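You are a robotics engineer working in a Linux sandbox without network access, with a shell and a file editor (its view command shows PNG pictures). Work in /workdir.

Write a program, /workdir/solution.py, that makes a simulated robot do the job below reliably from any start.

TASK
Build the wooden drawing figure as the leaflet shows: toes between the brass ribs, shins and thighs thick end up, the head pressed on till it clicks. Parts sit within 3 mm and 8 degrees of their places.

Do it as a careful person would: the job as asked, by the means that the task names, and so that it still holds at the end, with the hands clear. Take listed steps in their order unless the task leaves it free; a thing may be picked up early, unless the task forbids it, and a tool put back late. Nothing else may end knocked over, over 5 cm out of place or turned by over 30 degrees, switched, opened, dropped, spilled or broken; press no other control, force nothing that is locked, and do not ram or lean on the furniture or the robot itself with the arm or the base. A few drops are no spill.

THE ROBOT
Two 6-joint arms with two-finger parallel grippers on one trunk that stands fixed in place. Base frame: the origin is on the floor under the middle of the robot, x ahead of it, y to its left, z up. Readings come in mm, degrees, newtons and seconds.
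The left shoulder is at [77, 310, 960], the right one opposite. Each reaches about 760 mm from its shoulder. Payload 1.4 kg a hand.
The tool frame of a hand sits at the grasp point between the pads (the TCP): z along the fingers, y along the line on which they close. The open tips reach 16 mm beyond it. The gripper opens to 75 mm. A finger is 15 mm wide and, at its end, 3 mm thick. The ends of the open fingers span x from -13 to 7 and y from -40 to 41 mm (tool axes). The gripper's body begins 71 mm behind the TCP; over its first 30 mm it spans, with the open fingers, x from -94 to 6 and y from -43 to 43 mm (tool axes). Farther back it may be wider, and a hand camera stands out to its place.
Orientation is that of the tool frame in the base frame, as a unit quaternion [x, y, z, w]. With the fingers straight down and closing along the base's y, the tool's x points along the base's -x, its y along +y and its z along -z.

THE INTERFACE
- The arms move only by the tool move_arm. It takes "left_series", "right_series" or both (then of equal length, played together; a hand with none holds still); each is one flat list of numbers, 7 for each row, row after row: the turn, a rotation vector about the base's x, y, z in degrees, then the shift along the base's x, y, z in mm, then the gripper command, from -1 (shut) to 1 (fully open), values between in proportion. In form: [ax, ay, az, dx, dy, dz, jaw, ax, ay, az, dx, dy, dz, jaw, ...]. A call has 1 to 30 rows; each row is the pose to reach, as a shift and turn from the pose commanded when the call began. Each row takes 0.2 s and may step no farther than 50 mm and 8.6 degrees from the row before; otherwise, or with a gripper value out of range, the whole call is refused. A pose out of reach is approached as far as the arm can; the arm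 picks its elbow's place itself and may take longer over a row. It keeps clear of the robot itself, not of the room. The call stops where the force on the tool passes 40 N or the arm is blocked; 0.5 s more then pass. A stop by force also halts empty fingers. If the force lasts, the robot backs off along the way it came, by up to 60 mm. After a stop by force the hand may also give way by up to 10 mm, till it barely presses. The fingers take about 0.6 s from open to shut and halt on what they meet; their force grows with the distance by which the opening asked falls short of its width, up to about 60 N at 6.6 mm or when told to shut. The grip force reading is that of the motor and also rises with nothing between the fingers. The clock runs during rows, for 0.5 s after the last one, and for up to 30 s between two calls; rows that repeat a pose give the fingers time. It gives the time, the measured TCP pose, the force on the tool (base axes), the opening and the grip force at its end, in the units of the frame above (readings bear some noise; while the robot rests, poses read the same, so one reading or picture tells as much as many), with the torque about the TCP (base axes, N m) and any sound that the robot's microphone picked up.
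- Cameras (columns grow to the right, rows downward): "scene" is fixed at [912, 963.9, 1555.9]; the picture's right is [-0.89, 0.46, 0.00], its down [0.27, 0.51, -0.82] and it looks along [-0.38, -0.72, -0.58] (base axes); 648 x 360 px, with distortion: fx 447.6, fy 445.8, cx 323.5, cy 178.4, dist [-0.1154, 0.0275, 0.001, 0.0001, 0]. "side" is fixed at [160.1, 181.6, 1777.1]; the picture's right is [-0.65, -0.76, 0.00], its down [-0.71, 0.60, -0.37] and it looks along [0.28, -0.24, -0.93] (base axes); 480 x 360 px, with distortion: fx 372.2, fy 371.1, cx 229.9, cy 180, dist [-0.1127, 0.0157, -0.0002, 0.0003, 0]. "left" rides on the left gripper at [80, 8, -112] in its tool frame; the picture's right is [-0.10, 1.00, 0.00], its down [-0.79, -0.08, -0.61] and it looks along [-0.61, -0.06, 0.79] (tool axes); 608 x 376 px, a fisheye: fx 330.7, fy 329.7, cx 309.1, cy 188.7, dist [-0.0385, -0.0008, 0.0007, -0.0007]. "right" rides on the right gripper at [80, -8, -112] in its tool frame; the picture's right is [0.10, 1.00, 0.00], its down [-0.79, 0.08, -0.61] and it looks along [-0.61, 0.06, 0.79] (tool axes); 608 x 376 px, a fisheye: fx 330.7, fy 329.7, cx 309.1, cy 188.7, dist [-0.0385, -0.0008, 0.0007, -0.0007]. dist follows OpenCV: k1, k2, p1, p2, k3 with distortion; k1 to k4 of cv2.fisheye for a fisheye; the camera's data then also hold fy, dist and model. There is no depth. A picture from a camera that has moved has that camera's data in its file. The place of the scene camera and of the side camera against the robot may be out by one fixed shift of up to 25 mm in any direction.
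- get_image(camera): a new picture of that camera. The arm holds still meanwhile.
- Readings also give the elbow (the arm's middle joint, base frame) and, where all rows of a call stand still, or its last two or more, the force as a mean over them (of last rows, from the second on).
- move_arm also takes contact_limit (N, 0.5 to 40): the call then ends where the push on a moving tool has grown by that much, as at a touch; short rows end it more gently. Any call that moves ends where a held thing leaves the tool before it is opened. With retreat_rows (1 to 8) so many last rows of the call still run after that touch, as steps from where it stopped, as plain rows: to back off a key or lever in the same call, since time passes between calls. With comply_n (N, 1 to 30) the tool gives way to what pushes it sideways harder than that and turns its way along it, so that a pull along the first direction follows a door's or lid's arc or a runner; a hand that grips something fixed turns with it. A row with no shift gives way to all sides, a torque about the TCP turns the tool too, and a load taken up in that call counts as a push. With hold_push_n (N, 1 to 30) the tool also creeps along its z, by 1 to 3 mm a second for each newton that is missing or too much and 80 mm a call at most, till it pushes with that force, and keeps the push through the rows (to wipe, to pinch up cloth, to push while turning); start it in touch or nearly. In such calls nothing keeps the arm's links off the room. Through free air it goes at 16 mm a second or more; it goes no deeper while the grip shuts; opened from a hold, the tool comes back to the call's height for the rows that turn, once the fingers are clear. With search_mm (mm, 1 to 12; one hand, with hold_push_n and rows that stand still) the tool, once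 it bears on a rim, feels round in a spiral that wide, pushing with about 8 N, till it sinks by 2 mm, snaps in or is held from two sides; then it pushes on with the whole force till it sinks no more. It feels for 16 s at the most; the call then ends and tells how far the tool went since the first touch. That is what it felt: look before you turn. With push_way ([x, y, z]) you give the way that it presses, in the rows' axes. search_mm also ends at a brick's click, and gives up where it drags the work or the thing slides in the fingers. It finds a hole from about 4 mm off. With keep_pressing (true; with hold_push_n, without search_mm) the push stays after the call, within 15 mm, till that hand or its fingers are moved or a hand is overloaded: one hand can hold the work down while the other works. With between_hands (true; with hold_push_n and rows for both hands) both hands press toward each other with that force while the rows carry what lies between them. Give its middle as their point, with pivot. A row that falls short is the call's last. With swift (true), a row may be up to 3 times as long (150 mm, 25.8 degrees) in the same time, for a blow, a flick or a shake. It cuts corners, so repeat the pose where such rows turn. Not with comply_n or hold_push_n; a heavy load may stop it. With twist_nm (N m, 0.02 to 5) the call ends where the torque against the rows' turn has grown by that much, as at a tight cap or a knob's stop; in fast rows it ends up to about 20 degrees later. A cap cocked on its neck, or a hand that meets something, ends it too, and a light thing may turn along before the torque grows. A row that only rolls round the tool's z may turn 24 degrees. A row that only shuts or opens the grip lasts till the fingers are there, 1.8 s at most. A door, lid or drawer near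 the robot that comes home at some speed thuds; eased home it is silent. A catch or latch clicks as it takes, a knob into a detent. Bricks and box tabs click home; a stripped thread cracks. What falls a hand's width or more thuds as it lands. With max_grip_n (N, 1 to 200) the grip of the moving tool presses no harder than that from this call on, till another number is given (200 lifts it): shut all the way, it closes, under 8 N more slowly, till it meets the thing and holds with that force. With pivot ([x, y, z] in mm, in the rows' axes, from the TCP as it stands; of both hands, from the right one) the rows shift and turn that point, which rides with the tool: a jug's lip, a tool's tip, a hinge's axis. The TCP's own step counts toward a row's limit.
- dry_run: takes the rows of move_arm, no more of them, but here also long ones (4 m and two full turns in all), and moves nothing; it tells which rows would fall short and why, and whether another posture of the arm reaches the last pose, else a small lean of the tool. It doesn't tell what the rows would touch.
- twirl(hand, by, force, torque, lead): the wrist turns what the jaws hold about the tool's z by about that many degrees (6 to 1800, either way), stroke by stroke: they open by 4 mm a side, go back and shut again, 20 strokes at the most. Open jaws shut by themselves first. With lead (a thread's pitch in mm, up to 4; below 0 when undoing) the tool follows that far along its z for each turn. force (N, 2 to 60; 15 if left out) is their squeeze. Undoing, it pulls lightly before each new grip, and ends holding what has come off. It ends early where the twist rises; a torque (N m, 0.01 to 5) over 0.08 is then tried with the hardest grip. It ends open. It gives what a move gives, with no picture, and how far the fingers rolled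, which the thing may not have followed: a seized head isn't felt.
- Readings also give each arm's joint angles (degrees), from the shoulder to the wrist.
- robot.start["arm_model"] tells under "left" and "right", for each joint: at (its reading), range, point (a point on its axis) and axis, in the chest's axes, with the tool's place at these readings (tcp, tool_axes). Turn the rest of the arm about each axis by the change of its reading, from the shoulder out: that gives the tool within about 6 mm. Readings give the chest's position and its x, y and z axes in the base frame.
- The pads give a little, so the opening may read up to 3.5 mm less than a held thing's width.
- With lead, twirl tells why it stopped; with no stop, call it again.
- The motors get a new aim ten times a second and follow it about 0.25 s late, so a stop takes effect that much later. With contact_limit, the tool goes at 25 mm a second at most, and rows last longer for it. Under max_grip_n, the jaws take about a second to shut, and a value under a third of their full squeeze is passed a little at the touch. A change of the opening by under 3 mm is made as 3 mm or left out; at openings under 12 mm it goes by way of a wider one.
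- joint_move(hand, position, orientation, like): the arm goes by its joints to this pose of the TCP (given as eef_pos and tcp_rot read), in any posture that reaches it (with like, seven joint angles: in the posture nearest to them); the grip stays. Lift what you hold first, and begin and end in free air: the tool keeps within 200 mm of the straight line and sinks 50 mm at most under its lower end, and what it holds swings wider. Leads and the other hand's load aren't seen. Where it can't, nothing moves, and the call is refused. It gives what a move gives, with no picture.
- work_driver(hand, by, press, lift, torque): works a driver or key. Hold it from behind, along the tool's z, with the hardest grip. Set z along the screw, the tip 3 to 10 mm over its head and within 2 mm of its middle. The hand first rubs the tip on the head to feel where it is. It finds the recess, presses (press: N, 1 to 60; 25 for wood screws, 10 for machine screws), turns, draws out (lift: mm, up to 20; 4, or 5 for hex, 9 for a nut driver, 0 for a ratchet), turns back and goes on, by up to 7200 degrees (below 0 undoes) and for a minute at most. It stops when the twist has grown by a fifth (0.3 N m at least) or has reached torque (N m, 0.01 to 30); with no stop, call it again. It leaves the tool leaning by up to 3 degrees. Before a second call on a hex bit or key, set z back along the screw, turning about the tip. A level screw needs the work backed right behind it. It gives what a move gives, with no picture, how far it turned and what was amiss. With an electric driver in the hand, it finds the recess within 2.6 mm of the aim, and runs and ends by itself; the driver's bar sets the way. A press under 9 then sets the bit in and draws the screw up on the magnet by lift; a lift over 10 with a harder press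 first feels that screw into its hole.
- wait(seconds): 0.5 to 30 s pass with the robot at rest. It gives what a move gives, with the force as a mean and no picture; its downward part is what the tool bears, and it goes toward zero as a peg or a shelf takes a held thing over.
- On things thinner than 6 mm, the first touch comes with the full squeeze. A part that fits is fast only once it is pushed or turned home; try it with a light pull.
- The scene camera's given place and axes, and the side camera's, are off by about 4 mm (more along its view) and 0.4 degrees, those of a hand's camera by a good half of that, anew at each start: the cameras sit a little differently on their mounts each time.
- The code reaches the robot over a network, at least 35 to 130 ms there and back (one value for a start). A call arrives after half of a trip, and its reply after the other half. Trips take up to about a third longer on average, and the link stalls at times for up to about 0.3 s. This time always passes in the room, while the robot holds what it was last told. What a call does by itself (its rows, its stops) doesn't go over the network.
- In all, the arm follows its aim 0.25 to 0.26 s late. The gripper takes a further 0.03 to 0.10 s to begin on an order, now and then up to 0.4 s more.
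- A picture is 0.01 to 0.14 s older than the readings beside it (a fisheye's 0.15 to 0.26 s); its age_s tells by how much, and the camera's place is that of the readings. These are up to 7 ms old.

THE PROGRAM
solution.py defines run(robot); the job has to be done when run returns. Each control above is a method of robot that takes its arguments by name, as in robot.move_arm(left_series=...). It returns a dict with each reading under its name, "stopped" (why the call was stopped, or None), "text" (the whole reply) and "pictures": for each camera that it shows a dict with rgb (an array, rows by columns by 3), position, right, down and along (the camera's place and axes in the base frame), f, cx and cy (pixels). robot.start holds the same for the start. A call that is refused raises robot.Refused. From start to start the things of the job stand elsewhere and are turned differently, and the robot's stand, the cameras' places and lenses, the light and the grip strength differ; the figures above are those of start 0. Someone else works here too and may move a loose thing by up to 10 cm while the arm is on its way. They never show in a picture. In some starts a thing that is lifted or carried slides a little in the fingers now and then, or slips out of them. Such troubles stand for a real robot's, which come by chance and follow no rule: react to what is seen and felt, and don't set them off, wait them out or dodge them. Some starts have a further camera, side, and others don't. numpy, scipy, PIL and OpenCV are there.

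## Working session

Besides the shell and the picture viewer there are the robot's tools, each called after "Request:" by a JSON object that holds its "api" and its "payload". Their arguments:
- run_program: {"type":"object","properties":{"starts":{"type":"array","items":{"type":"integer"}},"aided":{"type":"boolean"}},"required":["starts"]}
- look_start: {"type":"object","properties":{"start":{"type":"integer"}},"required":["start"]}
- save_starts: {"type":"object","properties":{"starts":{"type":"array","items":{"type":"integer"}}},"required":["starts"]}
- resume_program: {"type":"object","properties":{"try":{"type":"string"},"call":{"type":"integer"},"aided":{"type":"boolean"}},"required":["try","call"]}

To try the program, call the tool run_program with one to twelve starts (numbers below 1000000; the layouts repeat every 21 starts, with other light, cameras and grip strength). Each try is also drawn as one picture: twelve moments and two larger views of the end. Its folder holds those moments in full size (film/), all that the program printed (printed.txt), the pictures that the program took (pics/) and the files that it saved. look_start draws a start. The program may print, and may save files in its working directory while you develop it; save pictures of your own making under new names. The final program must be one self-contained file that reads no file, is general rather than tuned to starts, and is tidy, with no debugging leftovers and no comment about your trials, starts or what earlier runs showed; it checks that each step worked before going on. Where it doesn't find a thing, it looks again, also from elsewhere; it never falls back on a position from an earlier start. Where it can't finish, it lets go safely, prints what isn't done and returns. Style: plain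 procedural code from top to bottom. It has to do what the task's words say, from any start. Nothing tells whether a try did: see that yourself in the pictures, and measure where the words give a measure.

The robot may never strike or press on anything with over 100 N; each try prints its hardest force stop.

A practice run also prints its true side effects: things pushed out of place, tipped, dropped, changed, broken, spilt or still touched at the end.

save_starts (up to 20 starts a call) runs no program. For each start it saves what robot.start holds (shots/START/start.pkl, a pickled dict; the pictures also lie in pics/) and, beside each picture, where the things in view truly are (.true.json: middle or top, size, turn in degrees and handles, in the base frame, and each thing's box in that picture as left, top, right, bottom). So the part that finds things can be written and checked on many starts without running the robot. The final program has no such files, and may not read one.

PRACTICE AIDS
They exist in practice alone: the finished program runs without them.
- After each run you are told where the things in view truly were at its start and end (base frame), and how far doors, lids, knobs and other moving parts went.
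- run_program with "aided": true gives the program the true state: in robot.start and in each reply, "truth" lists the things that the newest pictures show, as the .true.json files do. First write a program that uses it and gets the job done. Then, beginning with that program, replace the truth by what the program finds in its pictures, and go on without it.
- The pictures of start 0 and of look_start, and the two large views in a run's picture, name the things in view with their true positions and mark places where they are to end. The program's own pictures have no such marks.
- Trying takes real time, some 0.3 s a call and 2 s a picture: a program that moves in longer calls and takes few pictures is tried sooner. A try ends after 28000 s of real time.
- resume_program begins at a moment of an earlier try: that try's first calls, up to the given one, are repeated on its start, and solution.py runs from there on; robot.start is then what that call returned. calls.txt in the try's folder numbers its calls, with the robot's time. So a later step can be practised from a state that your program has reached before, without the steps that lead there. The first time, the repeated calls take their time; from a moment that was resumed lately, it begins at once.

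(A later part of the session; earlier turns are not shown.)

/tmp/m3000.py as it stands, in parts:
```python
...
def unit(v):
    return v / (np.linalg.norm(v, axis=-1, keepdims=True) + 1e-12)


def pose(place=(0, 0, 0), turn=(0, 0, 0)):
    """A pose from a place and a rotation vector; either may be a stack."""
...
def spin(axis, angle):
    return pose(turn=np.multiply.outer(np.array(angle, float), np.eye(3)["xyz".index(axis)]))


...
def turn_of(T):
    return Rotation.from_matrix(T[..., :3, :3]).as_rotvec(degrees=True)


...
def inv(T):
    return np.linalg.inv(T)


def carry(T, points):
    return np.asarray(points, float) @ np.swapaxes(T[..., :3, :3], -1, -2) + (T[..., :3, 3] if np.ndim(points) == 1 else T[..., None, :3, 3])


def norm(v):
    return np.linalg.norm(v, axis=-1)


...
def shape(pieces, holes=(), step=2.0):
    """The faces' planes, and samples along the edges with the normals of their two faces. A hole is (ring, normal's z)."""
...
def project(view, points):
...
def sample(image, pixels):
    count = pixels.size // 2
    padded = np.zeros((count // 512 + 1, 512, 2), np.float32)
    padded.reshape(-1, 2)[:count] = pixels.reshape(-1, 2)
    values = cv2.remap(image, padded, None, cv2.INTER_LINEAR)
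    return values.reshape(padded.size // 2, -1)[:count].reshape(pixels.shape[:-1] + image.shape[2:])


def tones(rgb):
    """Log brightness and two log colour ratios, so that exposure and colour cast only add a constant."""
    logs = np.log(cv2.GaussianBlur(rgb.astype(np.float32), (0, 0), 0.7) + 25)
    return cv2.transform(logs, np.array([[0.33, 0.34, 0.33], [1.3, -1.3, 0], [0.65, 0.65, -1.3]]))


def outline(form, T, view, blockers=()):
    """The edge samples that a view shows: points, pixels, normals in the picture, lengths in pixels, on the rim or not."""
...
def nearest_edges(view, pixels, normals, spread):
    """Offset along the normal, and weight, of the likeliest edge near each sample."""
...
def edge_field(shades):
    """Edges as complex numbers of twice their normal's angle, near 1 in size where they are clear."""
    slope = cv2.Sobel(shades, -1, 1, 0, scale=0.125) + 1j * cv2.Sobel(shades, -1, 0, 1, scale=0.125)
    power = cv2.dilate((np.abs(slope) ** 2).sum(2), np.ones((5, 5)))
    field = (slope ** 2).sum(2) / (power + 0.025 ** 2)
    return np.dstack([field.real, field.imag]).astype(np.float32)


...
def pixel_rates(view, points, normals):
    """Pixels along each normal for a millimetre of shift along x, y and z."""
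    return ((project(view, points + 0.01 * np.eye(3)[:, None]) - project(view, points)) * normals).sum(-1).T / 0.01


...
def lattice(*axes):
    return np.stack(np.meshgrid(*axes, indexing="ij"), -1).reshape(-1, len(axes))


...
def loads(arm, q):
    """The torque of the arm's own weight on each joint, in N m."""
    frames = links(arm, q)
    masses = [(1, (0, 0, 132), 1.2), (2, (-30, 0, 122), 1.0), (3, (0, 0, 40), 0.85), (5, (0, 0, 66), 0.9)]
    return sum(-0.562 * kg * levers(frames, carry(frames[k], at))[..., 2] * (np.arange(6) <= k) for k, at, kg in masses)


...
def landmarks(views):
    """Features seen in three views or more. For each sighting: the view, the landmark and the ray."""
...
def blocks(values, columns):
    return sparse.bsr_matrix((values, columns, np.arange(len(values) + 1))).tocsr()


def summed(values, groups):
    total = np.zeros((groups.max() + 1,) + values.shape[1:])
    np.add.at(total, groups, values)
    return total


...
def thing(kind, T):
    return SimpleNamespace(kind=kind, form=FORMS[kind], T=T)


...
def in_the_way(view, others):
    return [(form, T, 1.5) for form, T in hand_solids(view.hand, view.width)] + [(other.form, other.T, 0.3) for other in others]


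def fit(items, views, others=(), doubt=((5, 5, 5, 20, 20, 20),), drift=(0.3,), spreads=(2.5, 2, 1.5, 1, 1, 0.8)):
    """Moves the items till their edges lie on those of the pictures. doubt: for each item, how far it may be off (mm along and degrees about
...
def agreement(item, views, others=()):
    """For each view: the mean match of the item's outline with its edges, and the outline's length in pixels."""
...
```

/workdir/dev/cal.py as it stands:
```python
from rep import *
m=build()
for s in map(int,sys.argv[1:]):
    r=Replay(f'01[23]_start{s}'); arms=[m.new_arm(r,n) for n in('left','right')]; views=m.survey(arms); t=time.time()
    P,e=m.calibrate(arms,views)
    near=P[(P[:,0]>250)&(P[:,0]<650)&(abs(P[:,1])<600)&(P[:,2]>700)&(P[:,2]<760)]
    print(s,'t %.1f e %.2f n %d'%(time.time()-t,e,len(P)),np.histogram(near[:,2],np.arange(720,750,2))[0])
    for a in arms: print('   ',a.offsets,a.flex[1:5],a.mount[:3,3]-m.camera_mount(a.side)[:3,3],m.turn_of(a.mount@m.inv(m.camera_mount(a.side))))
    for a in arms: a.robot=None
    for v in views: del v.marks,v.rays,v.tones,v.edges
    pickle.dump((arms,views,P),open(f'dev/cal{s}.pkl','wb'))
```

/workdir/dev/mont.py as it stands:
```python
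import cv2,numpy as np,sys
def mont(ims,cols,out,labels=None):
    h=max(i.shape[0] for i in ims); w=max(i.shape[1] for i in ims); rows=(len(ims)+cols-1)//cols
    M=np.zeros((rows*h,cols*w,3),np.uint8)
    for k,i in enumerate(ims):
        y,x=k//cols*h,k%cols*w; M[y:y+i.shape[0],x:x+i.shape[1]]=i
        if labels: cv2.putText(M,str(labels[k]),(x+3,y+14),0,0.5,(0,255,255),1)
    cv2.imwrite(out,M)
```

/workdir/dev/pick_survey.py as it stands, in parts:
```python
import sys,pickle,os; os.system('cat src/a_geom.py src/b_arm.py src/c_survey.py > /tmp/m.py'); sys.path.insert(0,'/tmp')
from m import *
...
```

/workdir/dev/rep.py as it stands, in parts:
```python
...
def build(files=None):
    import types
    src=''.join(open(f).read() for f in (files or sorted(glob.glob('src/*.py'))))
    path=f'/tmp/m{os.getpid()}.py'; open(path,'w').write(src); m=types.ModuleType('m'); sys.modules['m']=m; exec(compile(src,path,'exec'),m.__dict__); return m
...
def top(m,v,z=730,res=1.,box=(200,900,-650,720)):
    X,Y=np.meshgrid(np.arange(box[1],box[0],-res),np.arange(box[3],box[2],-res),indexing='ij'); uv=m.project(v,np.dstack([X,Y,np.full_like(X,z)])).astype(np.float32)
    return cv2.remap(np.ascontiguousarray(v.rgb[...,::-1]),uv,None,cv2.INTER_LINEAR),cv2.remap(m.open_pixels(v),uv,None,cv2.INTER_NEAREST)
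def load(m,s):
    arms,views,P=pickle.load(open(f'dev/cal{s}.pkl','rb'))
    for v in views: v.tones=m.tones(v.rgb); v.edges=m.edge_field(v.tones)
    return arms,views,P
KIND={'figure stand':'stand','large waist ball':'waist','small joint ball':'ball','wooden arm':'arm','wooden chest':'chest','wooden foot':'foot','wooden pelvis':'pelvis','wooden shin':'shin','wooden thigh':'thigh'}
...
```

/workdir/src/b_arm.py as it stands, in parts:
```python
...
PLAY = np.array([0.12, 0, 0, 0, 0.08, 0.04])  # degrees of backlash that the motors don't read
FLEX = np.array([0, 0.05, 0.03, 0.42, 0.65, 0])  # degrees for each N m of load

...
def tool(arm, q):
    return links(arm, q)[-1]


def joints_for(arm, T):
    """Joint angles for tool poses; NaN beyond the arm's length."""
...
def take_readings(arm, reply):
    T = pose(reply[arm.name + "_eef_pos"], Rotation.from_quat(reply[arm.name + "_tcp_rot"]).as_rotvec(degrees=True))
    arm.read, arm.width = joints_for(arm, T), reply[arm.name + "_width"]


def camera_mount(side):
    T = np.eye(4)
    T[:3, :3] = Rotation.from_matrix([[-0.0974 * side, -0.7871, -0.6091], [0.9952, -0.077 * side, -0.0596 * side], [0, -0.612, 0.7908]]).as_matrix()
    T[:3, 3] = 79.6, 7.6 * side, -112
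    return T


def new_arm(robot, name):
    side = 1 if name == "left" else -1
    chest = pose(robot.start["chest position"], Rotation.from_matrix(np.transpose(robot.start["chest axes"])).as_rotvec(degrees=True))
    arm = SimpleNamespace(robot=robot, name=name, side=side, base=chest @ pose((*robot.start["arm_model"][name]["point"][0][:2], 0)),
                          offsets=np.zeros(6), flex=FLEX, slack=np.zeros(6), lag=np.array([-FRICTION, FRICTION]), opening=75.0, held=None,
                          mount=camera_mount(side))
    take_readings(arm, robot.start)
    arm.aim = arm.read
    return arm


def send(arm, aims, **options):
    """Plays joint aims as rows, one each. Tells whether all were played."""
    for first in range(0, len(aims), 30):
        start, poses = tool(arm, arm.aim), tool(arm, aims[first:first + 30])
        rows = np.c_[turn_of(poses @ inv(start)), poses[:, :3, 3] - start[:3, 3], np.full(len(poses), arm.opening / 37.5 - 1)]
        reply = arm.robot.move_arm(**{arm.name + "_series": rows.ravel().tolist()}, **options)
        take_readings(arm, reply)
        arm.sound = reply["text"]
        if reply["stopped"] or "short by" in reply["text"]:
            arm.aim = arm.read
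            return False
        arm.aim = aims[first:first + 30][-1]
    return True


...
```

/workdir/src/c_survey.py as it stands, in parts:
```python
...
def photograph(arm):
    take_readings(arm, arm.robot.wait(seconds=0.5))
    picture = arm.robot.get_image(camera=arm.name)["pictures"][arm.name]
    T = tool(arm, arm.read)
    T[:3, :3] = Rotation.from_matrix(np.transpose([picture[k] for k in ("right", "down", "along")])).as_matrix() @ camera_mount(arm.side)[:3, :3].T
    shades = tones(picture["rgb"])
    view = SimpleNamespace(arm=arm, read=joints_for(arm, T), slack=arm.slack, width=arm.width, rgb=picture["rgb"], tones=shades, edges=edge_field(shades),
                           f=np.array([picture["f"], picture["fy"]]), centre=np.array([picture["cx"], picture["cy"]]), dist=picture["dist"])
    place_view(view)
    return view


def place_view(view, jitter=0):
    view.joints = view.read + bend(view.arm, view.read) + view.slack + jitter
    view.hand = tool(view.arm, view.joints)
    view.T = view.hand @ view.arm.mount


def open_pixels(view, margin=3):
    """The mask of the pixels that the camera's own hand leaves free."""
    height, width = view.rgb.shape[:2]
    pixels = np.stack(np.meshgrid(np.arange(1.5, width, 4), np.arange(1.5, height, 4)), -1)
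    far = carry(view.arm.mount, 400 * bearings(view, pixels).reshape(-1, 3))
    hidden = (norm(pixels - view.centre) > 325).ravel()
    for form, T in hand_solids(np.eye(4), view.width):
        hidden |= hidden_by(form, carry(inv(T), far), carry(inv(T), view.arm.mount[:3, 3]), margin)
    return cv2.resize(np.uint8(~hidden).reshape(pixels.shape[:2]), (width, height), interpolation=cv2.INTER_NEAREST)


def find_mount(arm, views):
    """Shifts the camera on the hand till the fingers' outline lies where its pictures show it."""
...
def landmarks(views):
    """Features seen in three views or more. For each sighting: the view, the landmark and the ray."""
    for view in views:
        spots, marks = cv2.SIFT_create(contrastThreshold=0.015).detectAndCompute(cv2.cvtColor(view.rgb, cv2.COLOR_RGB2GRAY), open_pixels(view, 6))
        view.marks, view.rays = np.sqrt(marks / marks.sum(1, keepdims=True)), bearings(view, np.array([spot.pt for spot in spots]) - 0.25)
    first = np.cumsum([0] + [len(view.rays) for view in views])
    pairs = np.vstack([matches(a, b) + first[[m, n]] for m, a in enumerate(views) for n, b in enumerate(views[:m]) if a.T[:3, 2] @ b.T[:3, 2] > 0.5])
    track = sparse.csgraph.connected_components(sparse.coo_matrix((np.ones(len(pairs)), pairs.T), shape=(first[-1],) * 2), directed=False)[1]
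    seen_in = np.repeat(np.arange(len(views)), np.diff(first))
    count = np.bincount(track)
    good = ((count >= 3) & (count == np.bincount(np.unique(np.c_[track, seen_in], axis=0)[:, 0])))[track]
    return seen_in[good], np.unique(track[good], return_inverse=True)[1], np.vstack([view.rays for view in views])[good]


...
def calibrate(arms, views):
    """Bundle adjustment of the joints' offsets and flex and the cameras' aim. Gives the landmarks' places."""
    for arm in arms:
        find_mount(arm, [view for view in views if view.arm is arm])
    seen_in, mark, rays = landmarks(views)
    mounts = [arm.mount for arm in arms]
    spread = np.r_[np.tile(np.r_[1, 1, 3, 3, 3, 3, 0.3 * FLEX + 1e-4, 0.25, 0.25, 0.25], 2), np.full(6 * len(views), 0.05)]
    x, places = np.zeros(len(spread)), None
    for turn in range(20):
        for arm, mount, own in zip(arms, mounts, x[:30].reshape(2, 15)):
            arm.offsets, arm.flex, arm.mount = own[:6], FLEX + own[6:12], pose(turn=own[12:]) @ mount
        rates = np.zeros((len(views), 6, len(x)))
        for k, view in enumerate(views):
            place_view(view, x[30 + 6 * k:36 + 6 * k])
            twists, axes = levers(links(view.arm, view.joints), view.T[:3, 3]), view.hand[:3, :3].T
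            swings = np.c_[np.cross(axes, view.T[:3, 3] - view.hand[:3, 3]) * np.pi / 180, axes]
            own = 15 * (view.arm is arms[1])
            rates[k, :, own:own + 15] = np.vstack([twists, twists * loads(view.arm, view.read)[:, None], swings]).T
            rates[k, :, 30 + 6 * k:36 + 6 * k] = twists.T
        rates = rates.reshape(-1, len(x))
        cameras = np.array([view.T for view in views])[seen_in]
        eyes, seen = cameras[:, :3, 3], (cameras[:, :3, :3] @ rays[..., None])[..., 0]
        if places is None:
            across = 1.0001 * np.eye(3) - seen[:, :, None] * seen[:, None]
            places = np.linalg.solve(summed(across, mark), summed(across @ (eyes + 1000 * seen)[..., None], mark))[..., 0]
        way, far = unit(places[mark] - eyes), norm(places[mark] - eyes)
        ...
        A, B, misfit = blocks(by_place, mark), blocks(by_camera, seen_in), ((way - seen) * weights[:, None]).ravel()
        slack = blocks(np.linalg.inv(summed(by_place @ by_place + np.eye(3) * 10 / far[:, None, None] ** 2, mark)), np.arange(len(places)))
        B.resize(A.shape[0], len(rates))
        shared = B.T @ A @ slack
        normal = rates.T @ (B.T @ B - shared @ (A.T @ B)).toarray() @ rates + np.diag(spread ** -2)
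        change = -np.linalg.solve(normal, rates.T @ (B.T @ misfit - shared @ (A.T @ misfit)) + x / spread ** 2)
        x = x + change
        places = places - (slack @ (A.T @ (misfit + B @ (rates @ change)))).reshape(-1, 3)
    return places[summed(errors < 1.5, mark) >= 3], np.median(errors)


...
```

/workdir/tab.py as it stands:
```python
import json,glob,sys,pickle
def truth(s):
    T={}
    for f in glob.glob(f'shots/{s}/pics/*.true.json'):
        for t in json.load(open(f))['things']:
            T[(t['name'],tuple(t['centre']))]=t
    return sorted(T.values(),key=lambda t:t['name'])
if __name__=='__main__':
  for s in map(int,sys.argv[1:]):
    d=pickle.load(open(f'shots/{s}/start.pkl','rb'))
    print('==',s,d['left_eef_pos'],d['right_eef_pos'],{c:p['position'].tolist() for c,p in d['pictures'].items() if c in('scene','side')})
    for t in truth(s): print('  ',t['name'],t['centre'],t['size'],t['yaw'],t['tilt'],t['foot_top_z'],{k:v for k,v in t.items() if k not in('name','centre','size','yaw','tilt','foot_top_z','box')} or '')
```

```bash
cd /workdir && cat > dev/ba3.py <<'E'
from rep import *
from scipy import sparse
m=build(); norm=m.norm; unit=m.unit
def campose(v,p,jit):
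    a=v.arm; q=v.read+p[:6]+(m.FLEX+p[6:12])*v.load+v.slack+jit
    T=m.pose(p[15:18])@a.base@m.pose(turn=(p[18],p[19],0))
    d=[(0,0,0),(p[23],0,0),(0,0,p[24]),(p[25],0,p[26]),(0,p[28],p[27]),(0,0,0)]
    for k,(o,ax) in enumerate(m.CHAIN): T=T@m.pose(np.add(o,d[k]))@m.spin(ax,q[k])
    return T@m.pose(m.TOOL+p[20:23])@m.pose(turn=p[12:15])@a.mount
NP=29
def run(s,sp):
    arms,views,P=load(m,s)
    f=f'dev/lm{s}.pkl'
    if not os.path.exists(f): pickle.dump(m.landmarks(views),open(f,'wb'))
    seen_in,mark,rays=pickle.load(open(f,'rb'))
    for v in views: v.load=m.loads(v.arm,v.read)
    spread=np.r_[sp,sp,np.full(6*len(views),0.05)]; x=np.zeros(len(spread)); places=None
    for i,a in enumerate(arms): x[i*NP:i*NP+6]=a.offsets
    for turn in range(14):
        if turn%7==0: rates=np.zeros((len(views),6,len(x)))
        for k,v in enumerate(views):
            o=NP*(v.arm is arms[1]); p=x[o:o+NP]; j=x[2*NP+6*k:2*NP+6*k+6]; v.T=campose(v,p,j); v.hand=v.T@m.inv(v.arm.mount)
            if turn%7==0:
                for i in range(NP):
                    T=campose(v,p+1e-3*np.eye(NP)[i],j); rates[k,:,o+i]=np.r_[T[:3,3]-v.T[:3,3],m.turn_of(T@m.inv(v.T))]/1e-3
                rates[k,:,2*NP+6*k:2*NP+6*k+6]=rates[k,:,o:o+6]
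        R=rates.reshape(-1,len(x))
        cameras=np.array([v.T for v in views])[seen_in]; eyes,seen=cameras[:,:3,3],(cameras[:,:3,:3]@rays[...,None])[...,0]
        if places is None:
            across=1.0001*np.eye(3)-seen[:,:,None]*seen[:,None]
            places=np.linalg.solve(m.summed(across,mark),m.summed(across@(eyes+1000*seen)[...,None],mark))[...,0]
        way,far=unit(places[mark]-eyes),norm(places[mark]-eyes); errors=norm(way-seen)*330
        weights=800/np.hypot(1,errors/max(0.7,10*0.65**turn))
        by_place=(np.eye(3)-way[:,:,None]*way[:,None])*(weights/far)[:,None,None]
        by_camera=np.concatenate([-by_place,np.cross(np.eye(3),seen[:,None])*np.radians(weights)[:,None,None]],2)
        A,B,misfit=m.blocks(by_place,mark),m.blocks(by_camera,seen_in),((way-seen)*weights[:,None]).ravel()
        slack=m.blocks(np.linalg.inv(m.summed(by_place@by_place+np.eye(3)*10/far[:,None,None]**2,mark)),np.arange(len(places)))
        B.resize(A.shape[0],len(R)); shared=B.T@A@slack
        normal=R.T@(B.T@B-shared@(A.T@B)).toarray()@R+np.diag(spread**-2)
        change=-np.linalg.solve(normal,R.T@(B.T@misfit-shared@(A.T@misfit))+x/spread**2); x=x+change
        places=places-(slack@(A.T@(misfit+B@(R@change)))).reshape(-1,3)
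    cost=(np.log1p((errors/0.7)**2)*(0.7*800/330)**2).sum()+((x/spread)**2).sum()
    return x,np.sqrt(np.diag(np.linalg.inv(normal))),cost,arms,views,places,np.median(errors)
e=1e-4
base=np.r_[1,1,3,3,3,3,0.3*m.FLEX+e,.25,.25,.25]
S={'plain':np.r_[base,[e]*14],'base':np.r_[base,10,10,10,[e]*11],'basetilt':np.r_[base,10,10,10,1,1,[e]*9],'tool':np.r_[base,[e]*5,10,10,10,[e]*6],'all':np.r_[base,10,10,10,1,1,5,5,5,[5]*6]}
if __name__=='__main__':
  for s in map(int,sys.argv[1:]):
    for n,sp in S.items():
        x,sd,c,*_,me=run(s,sp); print(s,n,'cost %.0f med %.3f jit %.3f'%(c,me,x[2*NP:].std()))
        if n in('base','all'):
            for i in (0,1): print('     ',x[i*NP:i*NP+6],x[i*NP+15:i*NP+(NP if n=='all' else 18)].round(1))
    print('  sd',sd[15:NP].round(1))
E
python3 dev/ba3.py 13 5 0
```

```text
13 plain cost 4108 med 0.255 jit 0.031
13 base cost 4104 med 0.253 jit 0.031
      [-0.56  0.08 -0.44  4.14  1.72  0.61] [-3.8 -2.1  9.5]
      [ 0.55  0.33 -0.78  4.54  1.32  0.21] [-6.2 -5.   2.4]
13 basetilt cost 4106 med 0.255 jit 0.031
13 tool cost 4090 med 0.252 jit 0.030
13 all cost 4095 med 0.255 jit 0.031
      [-0.72 -0.17  0.15  3.74  1.74  0.46] [-4.2 -1.   7.2 -0.2 -0.2 -0.1  0.4 -1.1  0.4  0.1 -2.4  0.3 -0.3  0.4]
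      [0.69 0.02 0.13 3.85 1.25 0.21] [-7.  -6.4  4.4  0.1 -0.3 -1.7  0.4 -1.2 -0.9 -2.7 -2.2 -1.1  0.4 -0.8]
  sd [4.  4.6 4.7 0.4 0.4 0.8 0.4 0.6 1.7 1.7 4.3 2.1 1.1 0.5]
5 plain cost 7349 med 0.232 jit 0.037
5 base cost 7300 med 0.231 jit 0.032
      [ 0.03  0.37 -0.89  3.08 -2.6   6.02] [ 3.9 -2.5 -1.4]
      [ 0.56 -0.   -0.62 -2.97  0.06  1.57] [-12.6   4.3   3. ]
5 basetilt cost 7288 med 0.229 jit 0.031
5 tool cost 7331 med 0.234 jit 0.035
5 all cost 7247 med 0.226 jit 0.027
      [ 0.03 -0.11 -0.17  2.77 -2.64  5.85] [ 3.2 -2.2 -0.1 -0.1  0.1  0.2  0.9  0.   4.  -0.5 -1.5 -1.6 -1.2 -0.6]
      [ 0.48 -0.14 -1.01 -2.42  0.12  1.26] [-12.1   3.6   1.2   0.2   0.2  -0.5   0.5  -1.9   3.4   0.7   1.3  -1.8  -0.7   0.4]
  sd [4.4 3.7 5.2 0.4 0.4 0.8 0.4 0.7 1.4 1.6 4.3 2.  1.1 0.5]
0 plain cost 3611 med 0.228 jit 0.029
0 base cost 3602 med 0.226 jit 0.028
      [-0.41  0.67 -0.02 -0.2  -2.95  1.65] [-1.6 -4.   2. ]
      [ 0.41  0.34  0.21 -0.8   0.67  1.55] [-2.   2.9  0.4]
0 basetilt cost 3604 med 0.225 jit 0.028
0 tool cost 3595 med 0.229 jit 0.026
0 all cost 3577 med 0.227 jit 0.025
      [-0.5   0.44  0.01 -0.04 -2.96  1.44] [-3.3 -3.1  1.8 -0.  -0.3 -0.3  0.6 -0.6  1.9 -0.2  0.2 -0.8 -0.2 -0.2]
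      [ 0.43  0.13  0.14 -0.57  0.65  1.36] [-1.7  2.5  2.6  0.2 -0.  -0.5  0.6 -2.2  0.8 -0.4  0.6 -0.5  1.1 -0.3]
  sd [4.7 5.1 5.8 0.5 0.5 0.8 0.4 0.6 1.4 1.6 4.3 2.  1.  0.4]
```

```bash
cd /workdir && python3 - <<'E'
import re
s=open('src/c_survey.py').read()
s=s.replace('''    mounts = [arm.mount for arm in arms]
    spread = np.r_[np.tile(np.r_[1, 1, 3, 3, 3, 3, 0.3 * FLEX + 1e-4, 0.25, 0.25, 0.25], 2), np.full(6 * len(views), 0.05)]''','''    fixings = [(arm.base, arm.mount) for arm in arms]
    spread = np.r_[np.tile(np.r_[1, 1, 3, 3, 3, 3, 0.3 * FLEX + 1e-4, 0.25, 0.25, 0.25, 8, 8, 8], 2), np.full(6 * len(views), 0.05)]''')
s=s.replace('''        for arm, mount, own in zip(arms, mounts, x[:30].reshape(2, 15)):
            arm.offsets, arm.flex, arm.mount = own[:6], FLEX + own[6:12], pose(turn=own[12:]) @ mount''','''        for arm, (base, mount), own in zip(arms, fixings, x[:36].reshape(2, 18)):
            arm.offsets, arm.flex, arm.mount, arm.base = own[:6], FLEX + own[6:12], pose(turn=own[12:15]) @ mount, pose(own[15:]) @ base''')
s=s.replace('x[30 + 6 * k:36 + 6 * k]','x[36 + 6 * k:42 + 6 * k]').replace('30 + 6 * k:36 + 6 * k','36 + 6 * k:42 + 6 * k')
s=s.replace('''            own = 15 * (view.arm is arms[1])
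            rates[k, :, own:own + 15] = np.vstack([twists, twists * loads(view.arm, view.read)[:, None], swings]).T''','''            own = 18 * (view.arm is arms[1])
            rates[k, :, own:own + 18] = np.vstack([twists, twists * loads(view.arm, view.read)[:, None], swings, np.eye(3, 6)]).T''')
s=s.replace('''    T = tool(arm, arm.read)
    T[:3, :3] = Rotation''','''    T = tool(arm.nominal, arm.read)
    T[:3, :3] = Rotation''').replace('read=joints_for(arm, T), slack','read=joints_for(arm.nominal, T), slack')
s=s.replace('''"""Bundle adjustment of the joints' offsets and flex and the cameras' aim. Gives the landmarks' places."""''','''"""Bundle adjustment of the joints' offsets and flex, the cameras' aim and the shoulders' places. Gives the error left, in pixels."""''')
s=s.replace("    return places[summed(errors < 1.5, mark) >= 3], np.median(errors)","    return np.median(errors)")
open('src/c_survey.py','w').write(s)
s=open('src/b_arm.py').read()
s=s.replace("arm.read, arm.width = joints_for(arm, T), reply","arm.read, arm.width = joints_for(arm.nominal, T), reply")
s=s.replace("    take_readings(arm, robot.start)\n","    arm.nominal = SimpleNamespace(base=arm.base)\n    take_readings(arm, robot.start)\n")
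s=s.replace("start, poses = tool(arm, arm.aim), tool(arm, aims[first:first + 30])","start, poses = tool(arm.nominal, arm.aim), tool(arm.nominal, aims[first:first + 30])")
s=s.replace("FLEX = np.array([0, 0.05, 0.03, 0.42, 0.65, 0])","FLEX = np.array([0, 0.04, 0.03, 0.39, 0.75, 0])")
open('src/b_arm.py','w').write(s)
s=open('dev/cal.py').read()
s=s.replace("P,e=m.calibrate(arms,views)","e=m.calibrate(arms,views); P=None")
s=re.sub(r"    near=.*\n    print\(s,'t.*\n","    print(s,'t %.1f e %.2f'%(time.time()-t,e))\n",s)
s=s.replace("a.flex[1:5],a.mount[:3,3]-m.camera_mount(a.side)[:3,3],m.turn_of(a.mount@m.inv(m.camera_mount(a.side)))","a.base[:3,3]-a.nominal.base[:3,3]")
open('dev/cal.py','w').write(s)
E
python3 dev/cal.py 0 1 2 3 4 5 6 7 > /tmp/c1.txt & python3 dev/cal.py 8 9 10 12 13 18 19 20 > /tmp/c2.txt; wait; cat /tmp/c1.txt | head -12
cat > /tmp/v.py <<'E'
import sys; sys.path.insert(0,'/workdir/dev')
from rep import *
m=build()
ims=[]
for s in (0,13):
    arms,views,P=load(m,s)
    for a in arms:
        t=[m.np.where(k[...,None]>0,i,np.nan) for i,k in (top(m,v,725,2.,box=(200,1000,-700,700)) for v in views if v.arm is a)]
        ims.append(np.nan_to_num(np.nanmedian(t,0)).astype(np.uint8))
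mont(ims,2,'/tmp/a.png')
E
python3 /tmp/v.py 2>/dev/null
```

```text
0 t 10.7 e 0.23
    [-0.23  0.66  0.02 -0.2  -2.95  1.36] [-0.78 -3.34  1.23]
    [ 0.51  0.39  0.07 -0.68  0.66  1.39] [-0.    5.07 -0.68]
1 t 9.7 e 0.25
    [-1.23  0.42  0.26 -0.1  -0.42 -1.8 ] [-0.94  1.18  1.71]
    [ 1.18  0.83  0.13  0.67  2.91 -5.27] [-0.24 -1.68 -0.97]
2 t 11.1 e 0.24
    [-0.71  0.59 -2.06 -2.75  1.47 -0.58] [-9.43  3.69 -1.13]
    [-0.38  0.18 -0.28  1.82  1.73  0.27] [ 8.8  -1.83  1.55]
3 t 11.9 e 0.25
    [-0.12  0.34  0.11 -1.05  1.83  1.06] [-5.76  1.77  5.95]
    [-1.39  0.39 -0.41  3.36 -3.75  1.54] [ 2.41 -8.47 -3.99]
```

View /tmp/a.png

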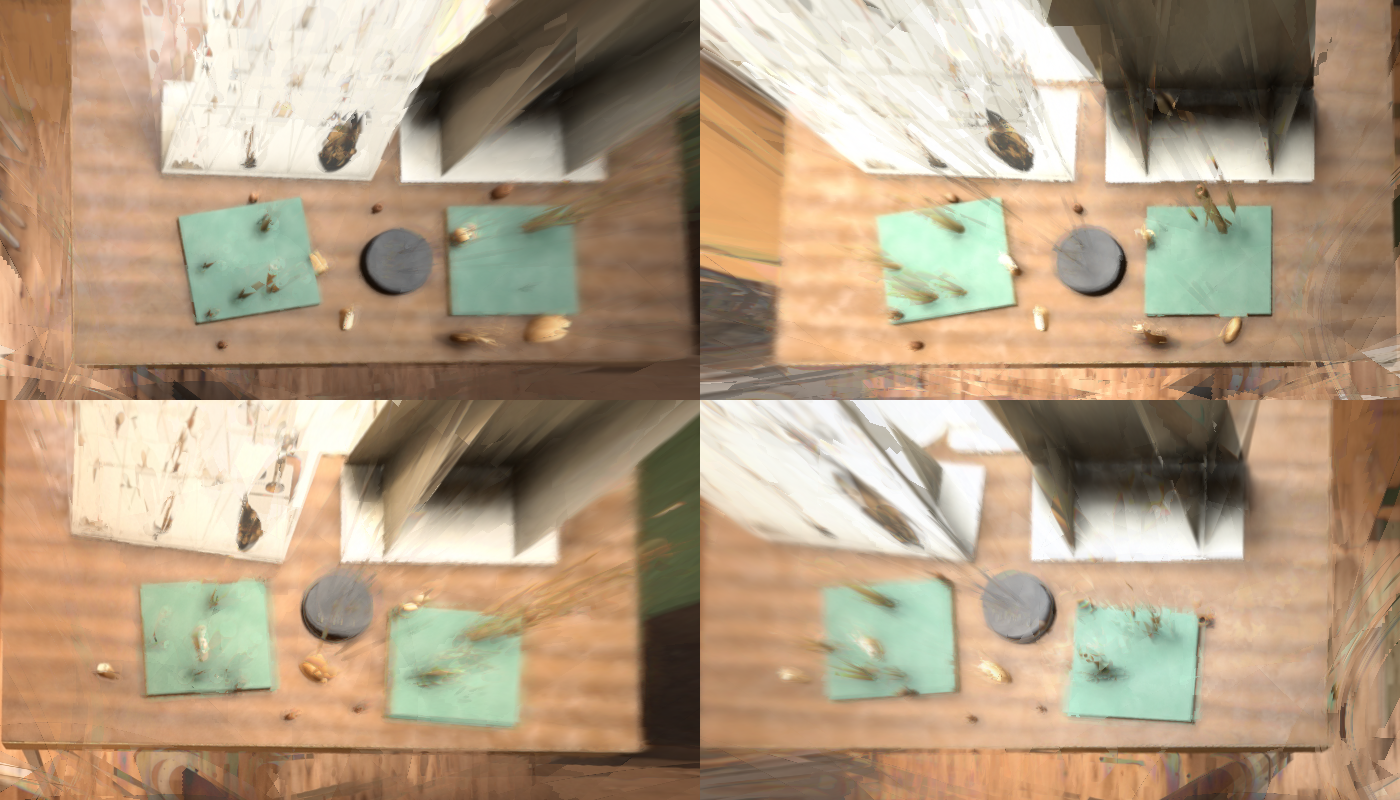

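```bash
cd /workdir && python3 - <<'E'
s=open('src/c_survey.py').read()
s=s.replace('''    place_view(view)
    return view
''','''    place_view(view)
    view.free = open_pixels(view)
    return view
''')
s=s.replace("cv2.COLOR_RGB2GRAY), open_pixels(view, 6))","cv2.COLOR_RGB2GRAY), view.free)")
s=s.replace("def open_pixels(view, margin=3):","def open_pixels(view):").replace("view.arm.mount[:3, 3]), margin)","view.arm.mount[:3, 3]), 3)")
s=s.replace('''        find_mount(arm, [view for view in views if view.arm is arm])
''','''        find_mount(arm, [view for view in views if view.arm is arm])
    for view in views:
        view.free = open_pixels(view)
''')
open('src/c_survey.py','w').write(s)
s=open('dev/rep.py').read()
s=s.replace("v.edges=m.edge_field(v.tones)\n","v.edges=m.edge_field(v.tones); v.free=m.open_pixels(v)\n")
open('dev/rep.py','w').write(s)
E
cat > src/f_find.py <<'E'


# ---------------------------------------------------------------- finding everything on the table

def table_grid(step):
    return np.dstack(np.meshgrid(np.arange(170, 950, step), np.arange(-760, 761, step), indexing="ij")).astype(float)


def mosaic(views, images, grid, height):
    """The images seen from above on a plane or relief: their mean, near views counting more, and how well each cell is seen."""
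    points, total, weights = np.dstack([grid, np.broadcast_to(height, grid.shape[:2])]), 0, 0
    for view, image in zip(views, images):
        pixels = project(view, points)
        weight = sample(view.free, pixels) * (300 / norm(points - view.T[:3, 3])) ** 2
        total, weights = total + weight * sample(np.float32(image), pixels), weights + weight
    return total / (weights + 0.1), weights


def rectangles(share, step, size, yaws):
    """Place and yaw of the two rectangles of this size that a map's marked cells fill best."""
    cells = lattice(*[np.arange(-int(0.7 * max(size) / step), int(0.7 * max(size) / step) + 1) * step] * 2)
    scores = []
    for yaw in yaws:
        outside = (np.abs(cells @ spin("z", yaw)[:2, :2]) - np.divide(size, 2)).max(1)
        kernel = np.interp(outside, (-step / 2, step / 2, 25, 30), (1, -1, -1, 0)).reshape(int(len(cells) ** 0.5), -1)
        scores.append(cv2.filter2D(share - 0.5, -1, kernel, borderType=cv2.BORDER_REPLICATE))
    scores, grid, found = np.array(scores), table_grid(step), []
    for _ in range(2):
        k, i, j = np.unravel_index(scores.argmax(), scores.shape)
        found.append((grid[i, j], yaws[k]))
        scores[:, norm(grid - grid[i, j]) < 0.9 * max(size)] = -np.inf
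    return sorted(found, key=lambda entry: entry[0][1])


def find_mats(views):
    green = [view.tones[..., 1] < -0.17 for view in views]
    height = max(np.arange(660, 830, 6), key=lambda z: (lambda share: (share ** 3).sum() / share.sum())(mosaic(views, green, table_grid(12), z)[0]))
    mats = [thing("mat", pose((*xy, height - 9)) @ spin("z", yaw)) for xy, yaw in rectangles(mosaic(views, green, table_grid(4), height)[0], 4, (250, 220), range(0, 180, 3))]
    for mat in mats:
        fit([mat], views, doubt=(10, 10, 10, 1.5, 1.5, 5), spreads=(8, 6, 4, 3, 2, 1.5, 1, 1))
    return mats
E
cat > /tmp/v.py <<'E'
import sys; sys.path.insert(0,'/workdir/dev')
from rep import *
m=build()
for s in (0,1,2,3,13,18,19):
    arms,views,P=load(m,s)
    for a in arms:
        t=time.time(); vs=[v for v in views if v.arm is a]; mats=m.find_mats(vs); line=''
        for it in mats:
            ag=m.agreement(it,vs); r=[[],[],[],[]]
            for v in vs:
                p,px,n,l,_=m.outline(it.form,it.T,v,m.in_the_way(v,[]))
                if len(p)<5: continue
                o,w=m.nearest_edges(v,px,n,3); L=m.carry(m.inv(it.T),p); rt=m.pixel_rates(v,p,n)@it.T[:3,:3]
                for i,(ax,h) in enumerate(((0,125),(1,110))):
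                    for sg in(1,-1):
                        k=(abs(L[:,ax]*sg-h)<.1)&(abs(L[:,2]-9)<.1)&(w>.3)&(abs(rt[:,ax])>.4); r[2*i+(sg<0)]+=list(o[k]/rt[k,ax]*sg)
            r=[np.median(x) if x else np.nan for x in r]
            line+=f' {it.T[:3,3].round(1)} {m.turn_of(it.T).round(1)} ag {np.average(ag[:,0],weights=ag[:,1]):.2f} d {r[0]+r[1]:.1f} {r[2]+r[3]:.1f} |'
        print(s,a.name[0],line,'%.1f'%(time.time()-t))
E
python3 /tmp/v.py
```

```text
0 l  [ 480.4 -320.5  718.2] [ 1.2  1.1 90.5] ag 0.58 d nan -0.1 | [479.1 204.6 719.5] [ 1.3  0.9 99.4] ag 0.72 d -0.0 -0.1 | 0.9
0 r  [ 478.  -317.9  719.5] [ 0.8  1.1 90.3] ag 0.63 d -0.7 0.1 | [479.5 206.6 718.6] [ 1.1  0.8 99. ] ag 0.54 d nan 0.5 | 0.9
1 l  [ 413.3 -232.9  723.6] [ 0.7  1.  88.8] ag 0.61 d nan 0.1 | [423.3 254.9 723.3] [ 0.8  0.9 89.1] ag 0.72 d 0.1 0.2 | 0.8
1 r  [ 420.7 -229.9  719.7] [ 1.6  1.1 89.6] ag 0.67 d 0.1 0.3 | [423.3 258.4 723.1] [ 1.7  0.9 89.8] ag 0.60 d nan 0.4 | 0.8
2 l  [ 744.8 -716.4  719.5] [ 16.7  10.6 108.5] ag 0.12 d nan nan | [ 483.2 -398.7  727.4] [ 0.1  0.8 81.6] ag 0.52 d nan 0.2 | 0.9
2 r  [ 483.  -398.8  726.9] [ 0.4  0.7 81.6] ag 0.65 d 0.2 0.2 | [536.2 105.6 726.1] [ 0.6  0.5 89.1] ag 0.61 d 0.9 0.4 | 0.9
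3 l  [ 427.  -291.1  728.9] [ 0.4  1.1 76.2] ag 0.50 d nan -0.2 | [423.  210.2 727.8] [ 0.7  1.  89.4] ag 0.73 d 0.0 0.2 | 0.8
3 r  [ 427.4 -289.3  723.2] [ 0.9  0.2 76.4] ag 0.64 d 0.3 0.2 | [423.  213.2 728.1] [ 1.1 -0.  89.4] ag 0.60 d nan 0.6 | 0.9
13 l  [ 459.4 -185.8  730.9] [ 0.3  0.8 85.7] ag 0.59 d nan 0.5 | [514.2 294.4 730.8] [ 0.6  0.6 93.4] ag 0.69 d 0.5 0.6 | 0.8
13 r  [ 461.4 -178.9  733.8] [ 0.1  0.7 86.1] ag 0.64 d 1.2 0.7 | [513.9 303.2 727.9] [ 0.2  0.5 93.8] ag 0.59 d nan 1.5 | 0.9
18 l  [538.2 -53.1 716.7] [ 0.9  1.  86.6] ag 0.60 d -0.0 0.2 | [525.8 427.  718.7] [ 1.2  0.8 90.5] ag 0.73 d -0.1 0.7 | 0.8
18 r  [544.1 -72.6 723.4] [ 1.9  1.4 -2.6] ag 0.40 d -0.4 2.2 | [523.4 421.2 721.6] [ 1.3  0.4 90.3] ag 0.55 d nan 1.4 | 0.9
19 l  [ 530.6 -171.9  722.4] [ 0.8  1.  90. ] ag 0.58 d nan 0.1 | [530.5 318.7 722.8] [ 1.   0.8 90. ] ag 0.70 d -0.3 0.1 | 0.9
19 r  [ 529.5 -172.5  723.9] [ 0.5  0.6 90. ] ag 0.63 d 0.3 0.6 | [529.9 318.9 723.5] [ 0.6  0.4 89.9] ag 0.55 d nan 0.9 | 0.8
```

```bash
cd /workdir && cat > /tmp/v.py <<'E'
import sys; sys.path.insert(0,'/workdir/dev')
from rep import *
m=build(); ims=[]
for s in (0,1,2,3,4,5,6,7,8,9,10,12,13,18,19,20):
    arms,views,P=load(m,s)
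    for a in arms:
        vs=[v for v in views if v.arm is a]
        x=m.mosaic(vs,[v.tones[...,1] for v in vs],m.table_grid(8),728)[0]
        ims.append(cv2.applyColorMap(np.uint8(np.clip(x[::-1,::-1]+.6,0,1.2)*212),cv2.COLORMAP_JET)); ims[-1]=cv2.resize(ims[-1],None,fx=1.5,fy=1.5)
        print(s,a.name[0],np.percentile(x[15:60,30:160],(8,50,90)),np.median(x[60:68,60:80]).round(2),np.median([np.median(v.tones[...,1][v.free==0]) for v in vs]).round(2),end=' | ')
    print()
mont(ims,4,'/tmp/a.png')
E
python3 /tmp/v.py
```

```text
0 l [-0.23  0.22  0.26] 0.03 0.12 | 0 r [-0.24  0.22  0.26] 0.03 0.11 | 
1 l [-0.29  0.1   0.24] 0.08 0.06 | 1 r [-0.28  0.13  0.24] 0.02 0.06 | 
2 l [-0.13  0.33  0.37] 0.33 0.2 | 2 r [-0.23  0.2   0.28] 0.19 0.1 | 
3 l [-0.25  0.14  0.23] 0.07 0.08 | 3 r [-0.26  0.12  0.21] 0.04 0.08 | 
4 l [-0.28  0.17  0.29] 0.06 0.1 | 4 r [-0.27  0.13  0.29] 0.02 0.07 | 
5 l [-0.29  0.18  0.25] 0.01 0.07 | 5 r [-0.25  0.22  0.33] 0.07 0.12 | 
6 l [-0.21  0.24  0.29] 0.06 0.11 | 6 r [-0.22  0.24  0.3 ] 0.07 0.12 | 
7 l [-0.34  0.13  0.17] 0.02 0.06 | 7 r [-0.29  0.17  0.24] 0.13 0.09 | 
8 l [-0.28  0.2   0.24] 0.03 0.05 | 8 r [-0.24  0.23  0.31] 0.06 0.09 | 
9 l [-0.27  0.15  0.22] 0.03 0.07 | 9 r [-0.27  0.14  0.25] 0.03 0.08 | 
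10 l [-0.26  0.2   0.24] 0.01 0.11 | 10 r [-0.26  0.2   0.28] 0.0 0.12 | 
12 l [-0.26  0.21  0.26] 0.02 0.12 | 12 r [-0.21  0.25  0.33] 0.11 0.15 | 
13 l [-0.18  0.28  0.33] 0.04 0.19 | 13 r [-0.23  0.19  0.26] 0.07 0.14 | 
18 l [-0.24  0.15  0.23] 0.14 0.07 | 18 r [-0.11  0.02  0.22] 0.0 0.09 | 
19 l [-0.25  0.23  0.29] 0.23 0.11 | 19 r [-0.3   0.16  0.22] 0.16 0.05 | 
20 l [-0.35  0.14  0.19] -0.07 0.03 | 20 r [-0.35  0.11  0.2 ] -0.05 0.01 | 
```

View /tmp/a.png

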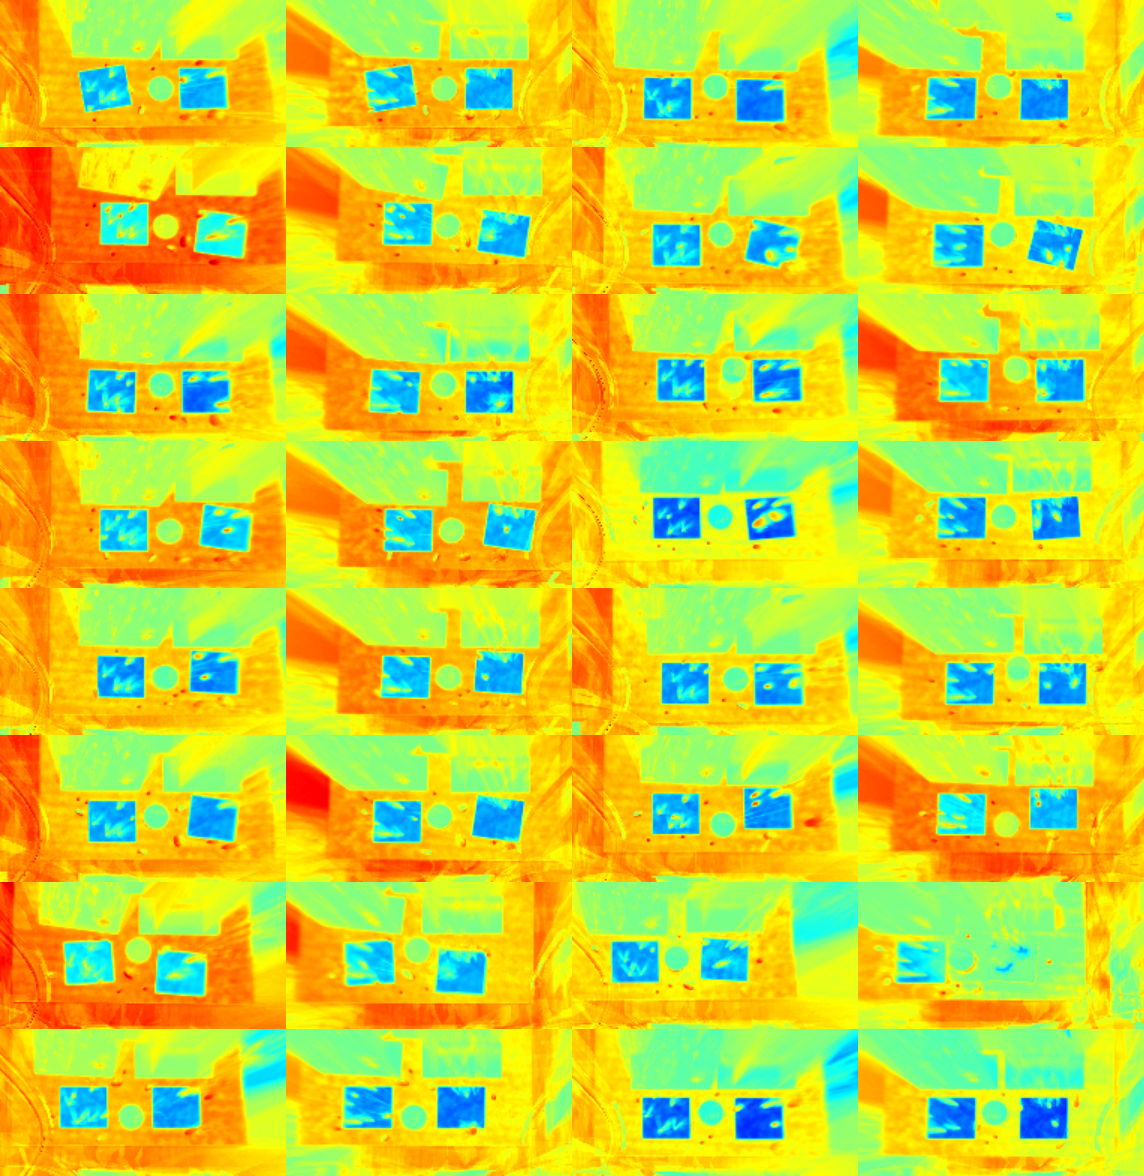

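```bash
cd /workdir && cat > /tmp/v.py <<'E'
import sys; sys.path.insert(0,'/workdir/dev')
from rep import *
m=build(); ims=[]
arms,views,P=load(m,18)
mont([cv2.resize(views[i].rgb[::-1,::-1,::-1],None,fx=.75,fy=.75,interpolation=cv2.INTER_AREA) for i in (5,7,15,18,19,20,21,23,25)],3,'/tmp/a.png')
for s in (0,1,2,3,4,5,6,7,8,9,10,12,13,18,19,20):
    arms,views,P=pickle.load(open(f'dev/cal{s}.pkl','rb'))
    print(s,[round(float(np.mean([(v.rgb[:150].min(2)>250).mean() for v in views[k:k+14]])),2) for k in (0,14)],end=' ')
E
python3 /tmp/v.py
```

```text
0 [0.01, 0.01] 1 [0.0, 0.0] 2 [0.0, 0.0] 3 [0.02, 0.0] 4 [0.0, 0.0] 5 [0.0, 0.0] 6 [0.0, 0.01] 7 [0.0, 0.04] 8 [0.0, 0.0] 9 [0.03, 0.01] 10 [0.0, 0.03] 12 [0.0, 0.0] 13 [0.0, 0.02] 18 [0.04, 0.13] 19 [0.0, 0.0] 20 [0.0, 0.0] 
```

View /tmp/a.png

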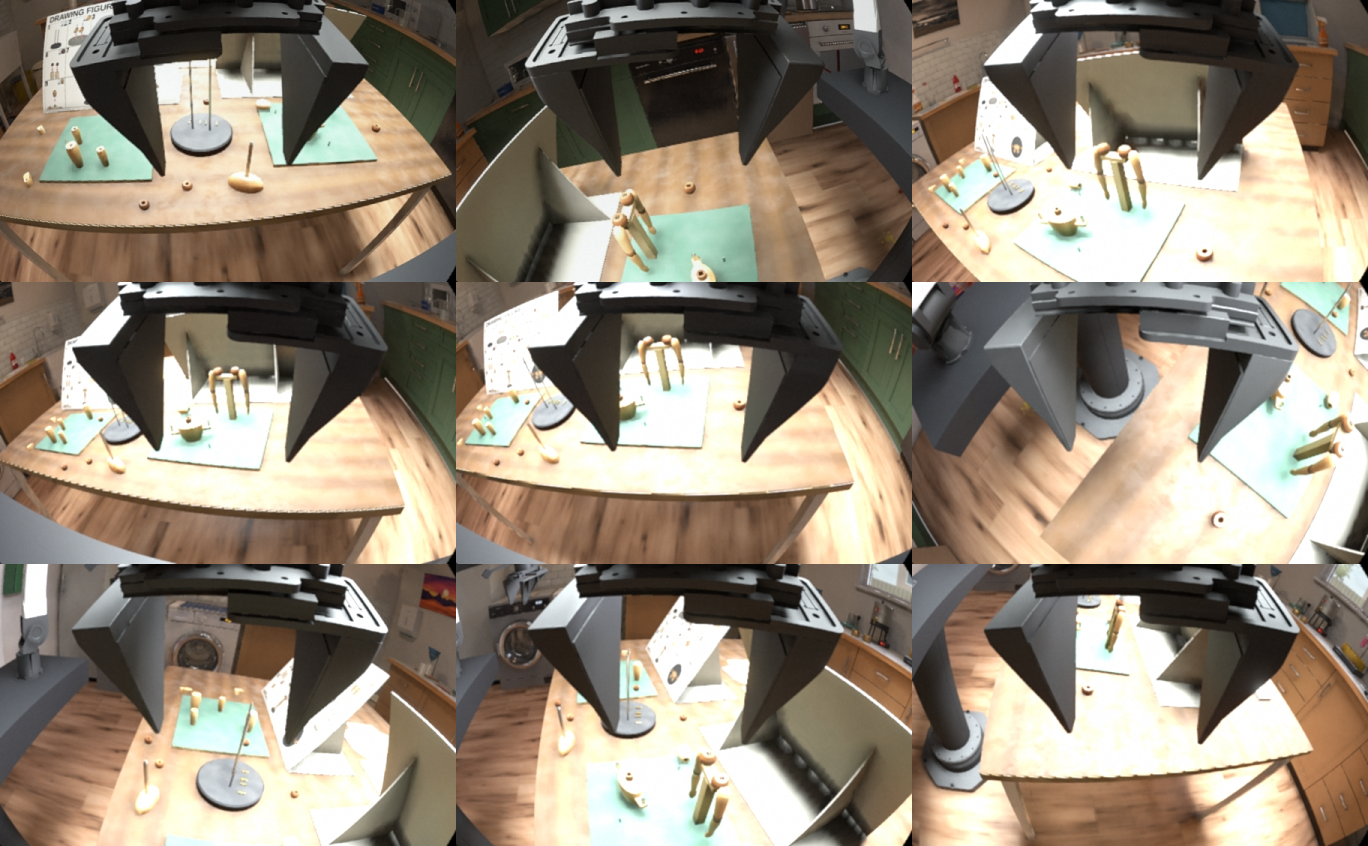

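```bash
cd /workdir && cat > /tmp/v.py <<'E'
import sys; sys.path.insert(0,'/workdir/dev')
from rep import *
m=build(); ims=[]
for s,z in ((18,725),(13,735),(1,728)):
    arms,views,P=load(m,s); t=time.time()
    def flat(step,z):
        g=m.table_grid(step); pts=np.dstack([g,np.full(g.shape[:2],z)]); tot=0; W=0
        for v in views:
            px=m.project(v,pts); w=cv2.erode(m.sample(v.free,px),np.ones((5,5)))*(300/m.norm(pts-v.T[:3,3]))**2
            tot=tot+w[...,None]*m.edge_field(m.sample(v.tones,px)); W=W+w
        return tot/(W[...,None]+.1)
    print([(zz,int((flat(8,zz)**2).sum())) for zz in range(700,760,6)],time.time()-t)
    f=flat(3,z); ims.append(cv2.cvtColor(np.uint8(np.dstack([(np.arctan2(f[...,1],f[...,0])/np.pi*90)%180,np.full(f.shape[:2],150),np.clip(m.norm(f)*400,0,255)])),cv2.COLOR_HSV2BGR)[::-1,::-1])
    ims[-1]=cv2.resize(ims[-1],None,fx=1.5,fy=1.5)
    fg=[np.clip(m.norm(v.tones-m.tones(cv2.medianBlur(v.rgb,41)))/0.2-0.2,0,1) for v in views]
    x=m.mosaic(views,fg,m.table_grid(2),z+5)[0]
    ims.append(cv2.applyColorMap(np.uint8(x[::-1,::-1]*255),cv2.COLORMAP_JET))
mont(ims,2,'/tmp/a.png')
E
python3 /tmp/v.py
```

```text
[(700, 460), (706, 519), (712, 586), (718, 673), (724, 697), (730, 655), (736, 581), (742, 513), (748, 475), (754, 457)] 0.6098072528839111
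[(700, 465), (706, 504), (712, 542), (718, 585), (724, 663), (730, 740), (736, 802), (742, 755), (748, 669), (754, 584)] 0.6210367679595947
[(700, 524), (706, 563), (712, 599), (718, 672), (724, 750), (730, 797), (736, 719), (742, 621), (748, 556), (754, 516)] 0.6065704822540283
```

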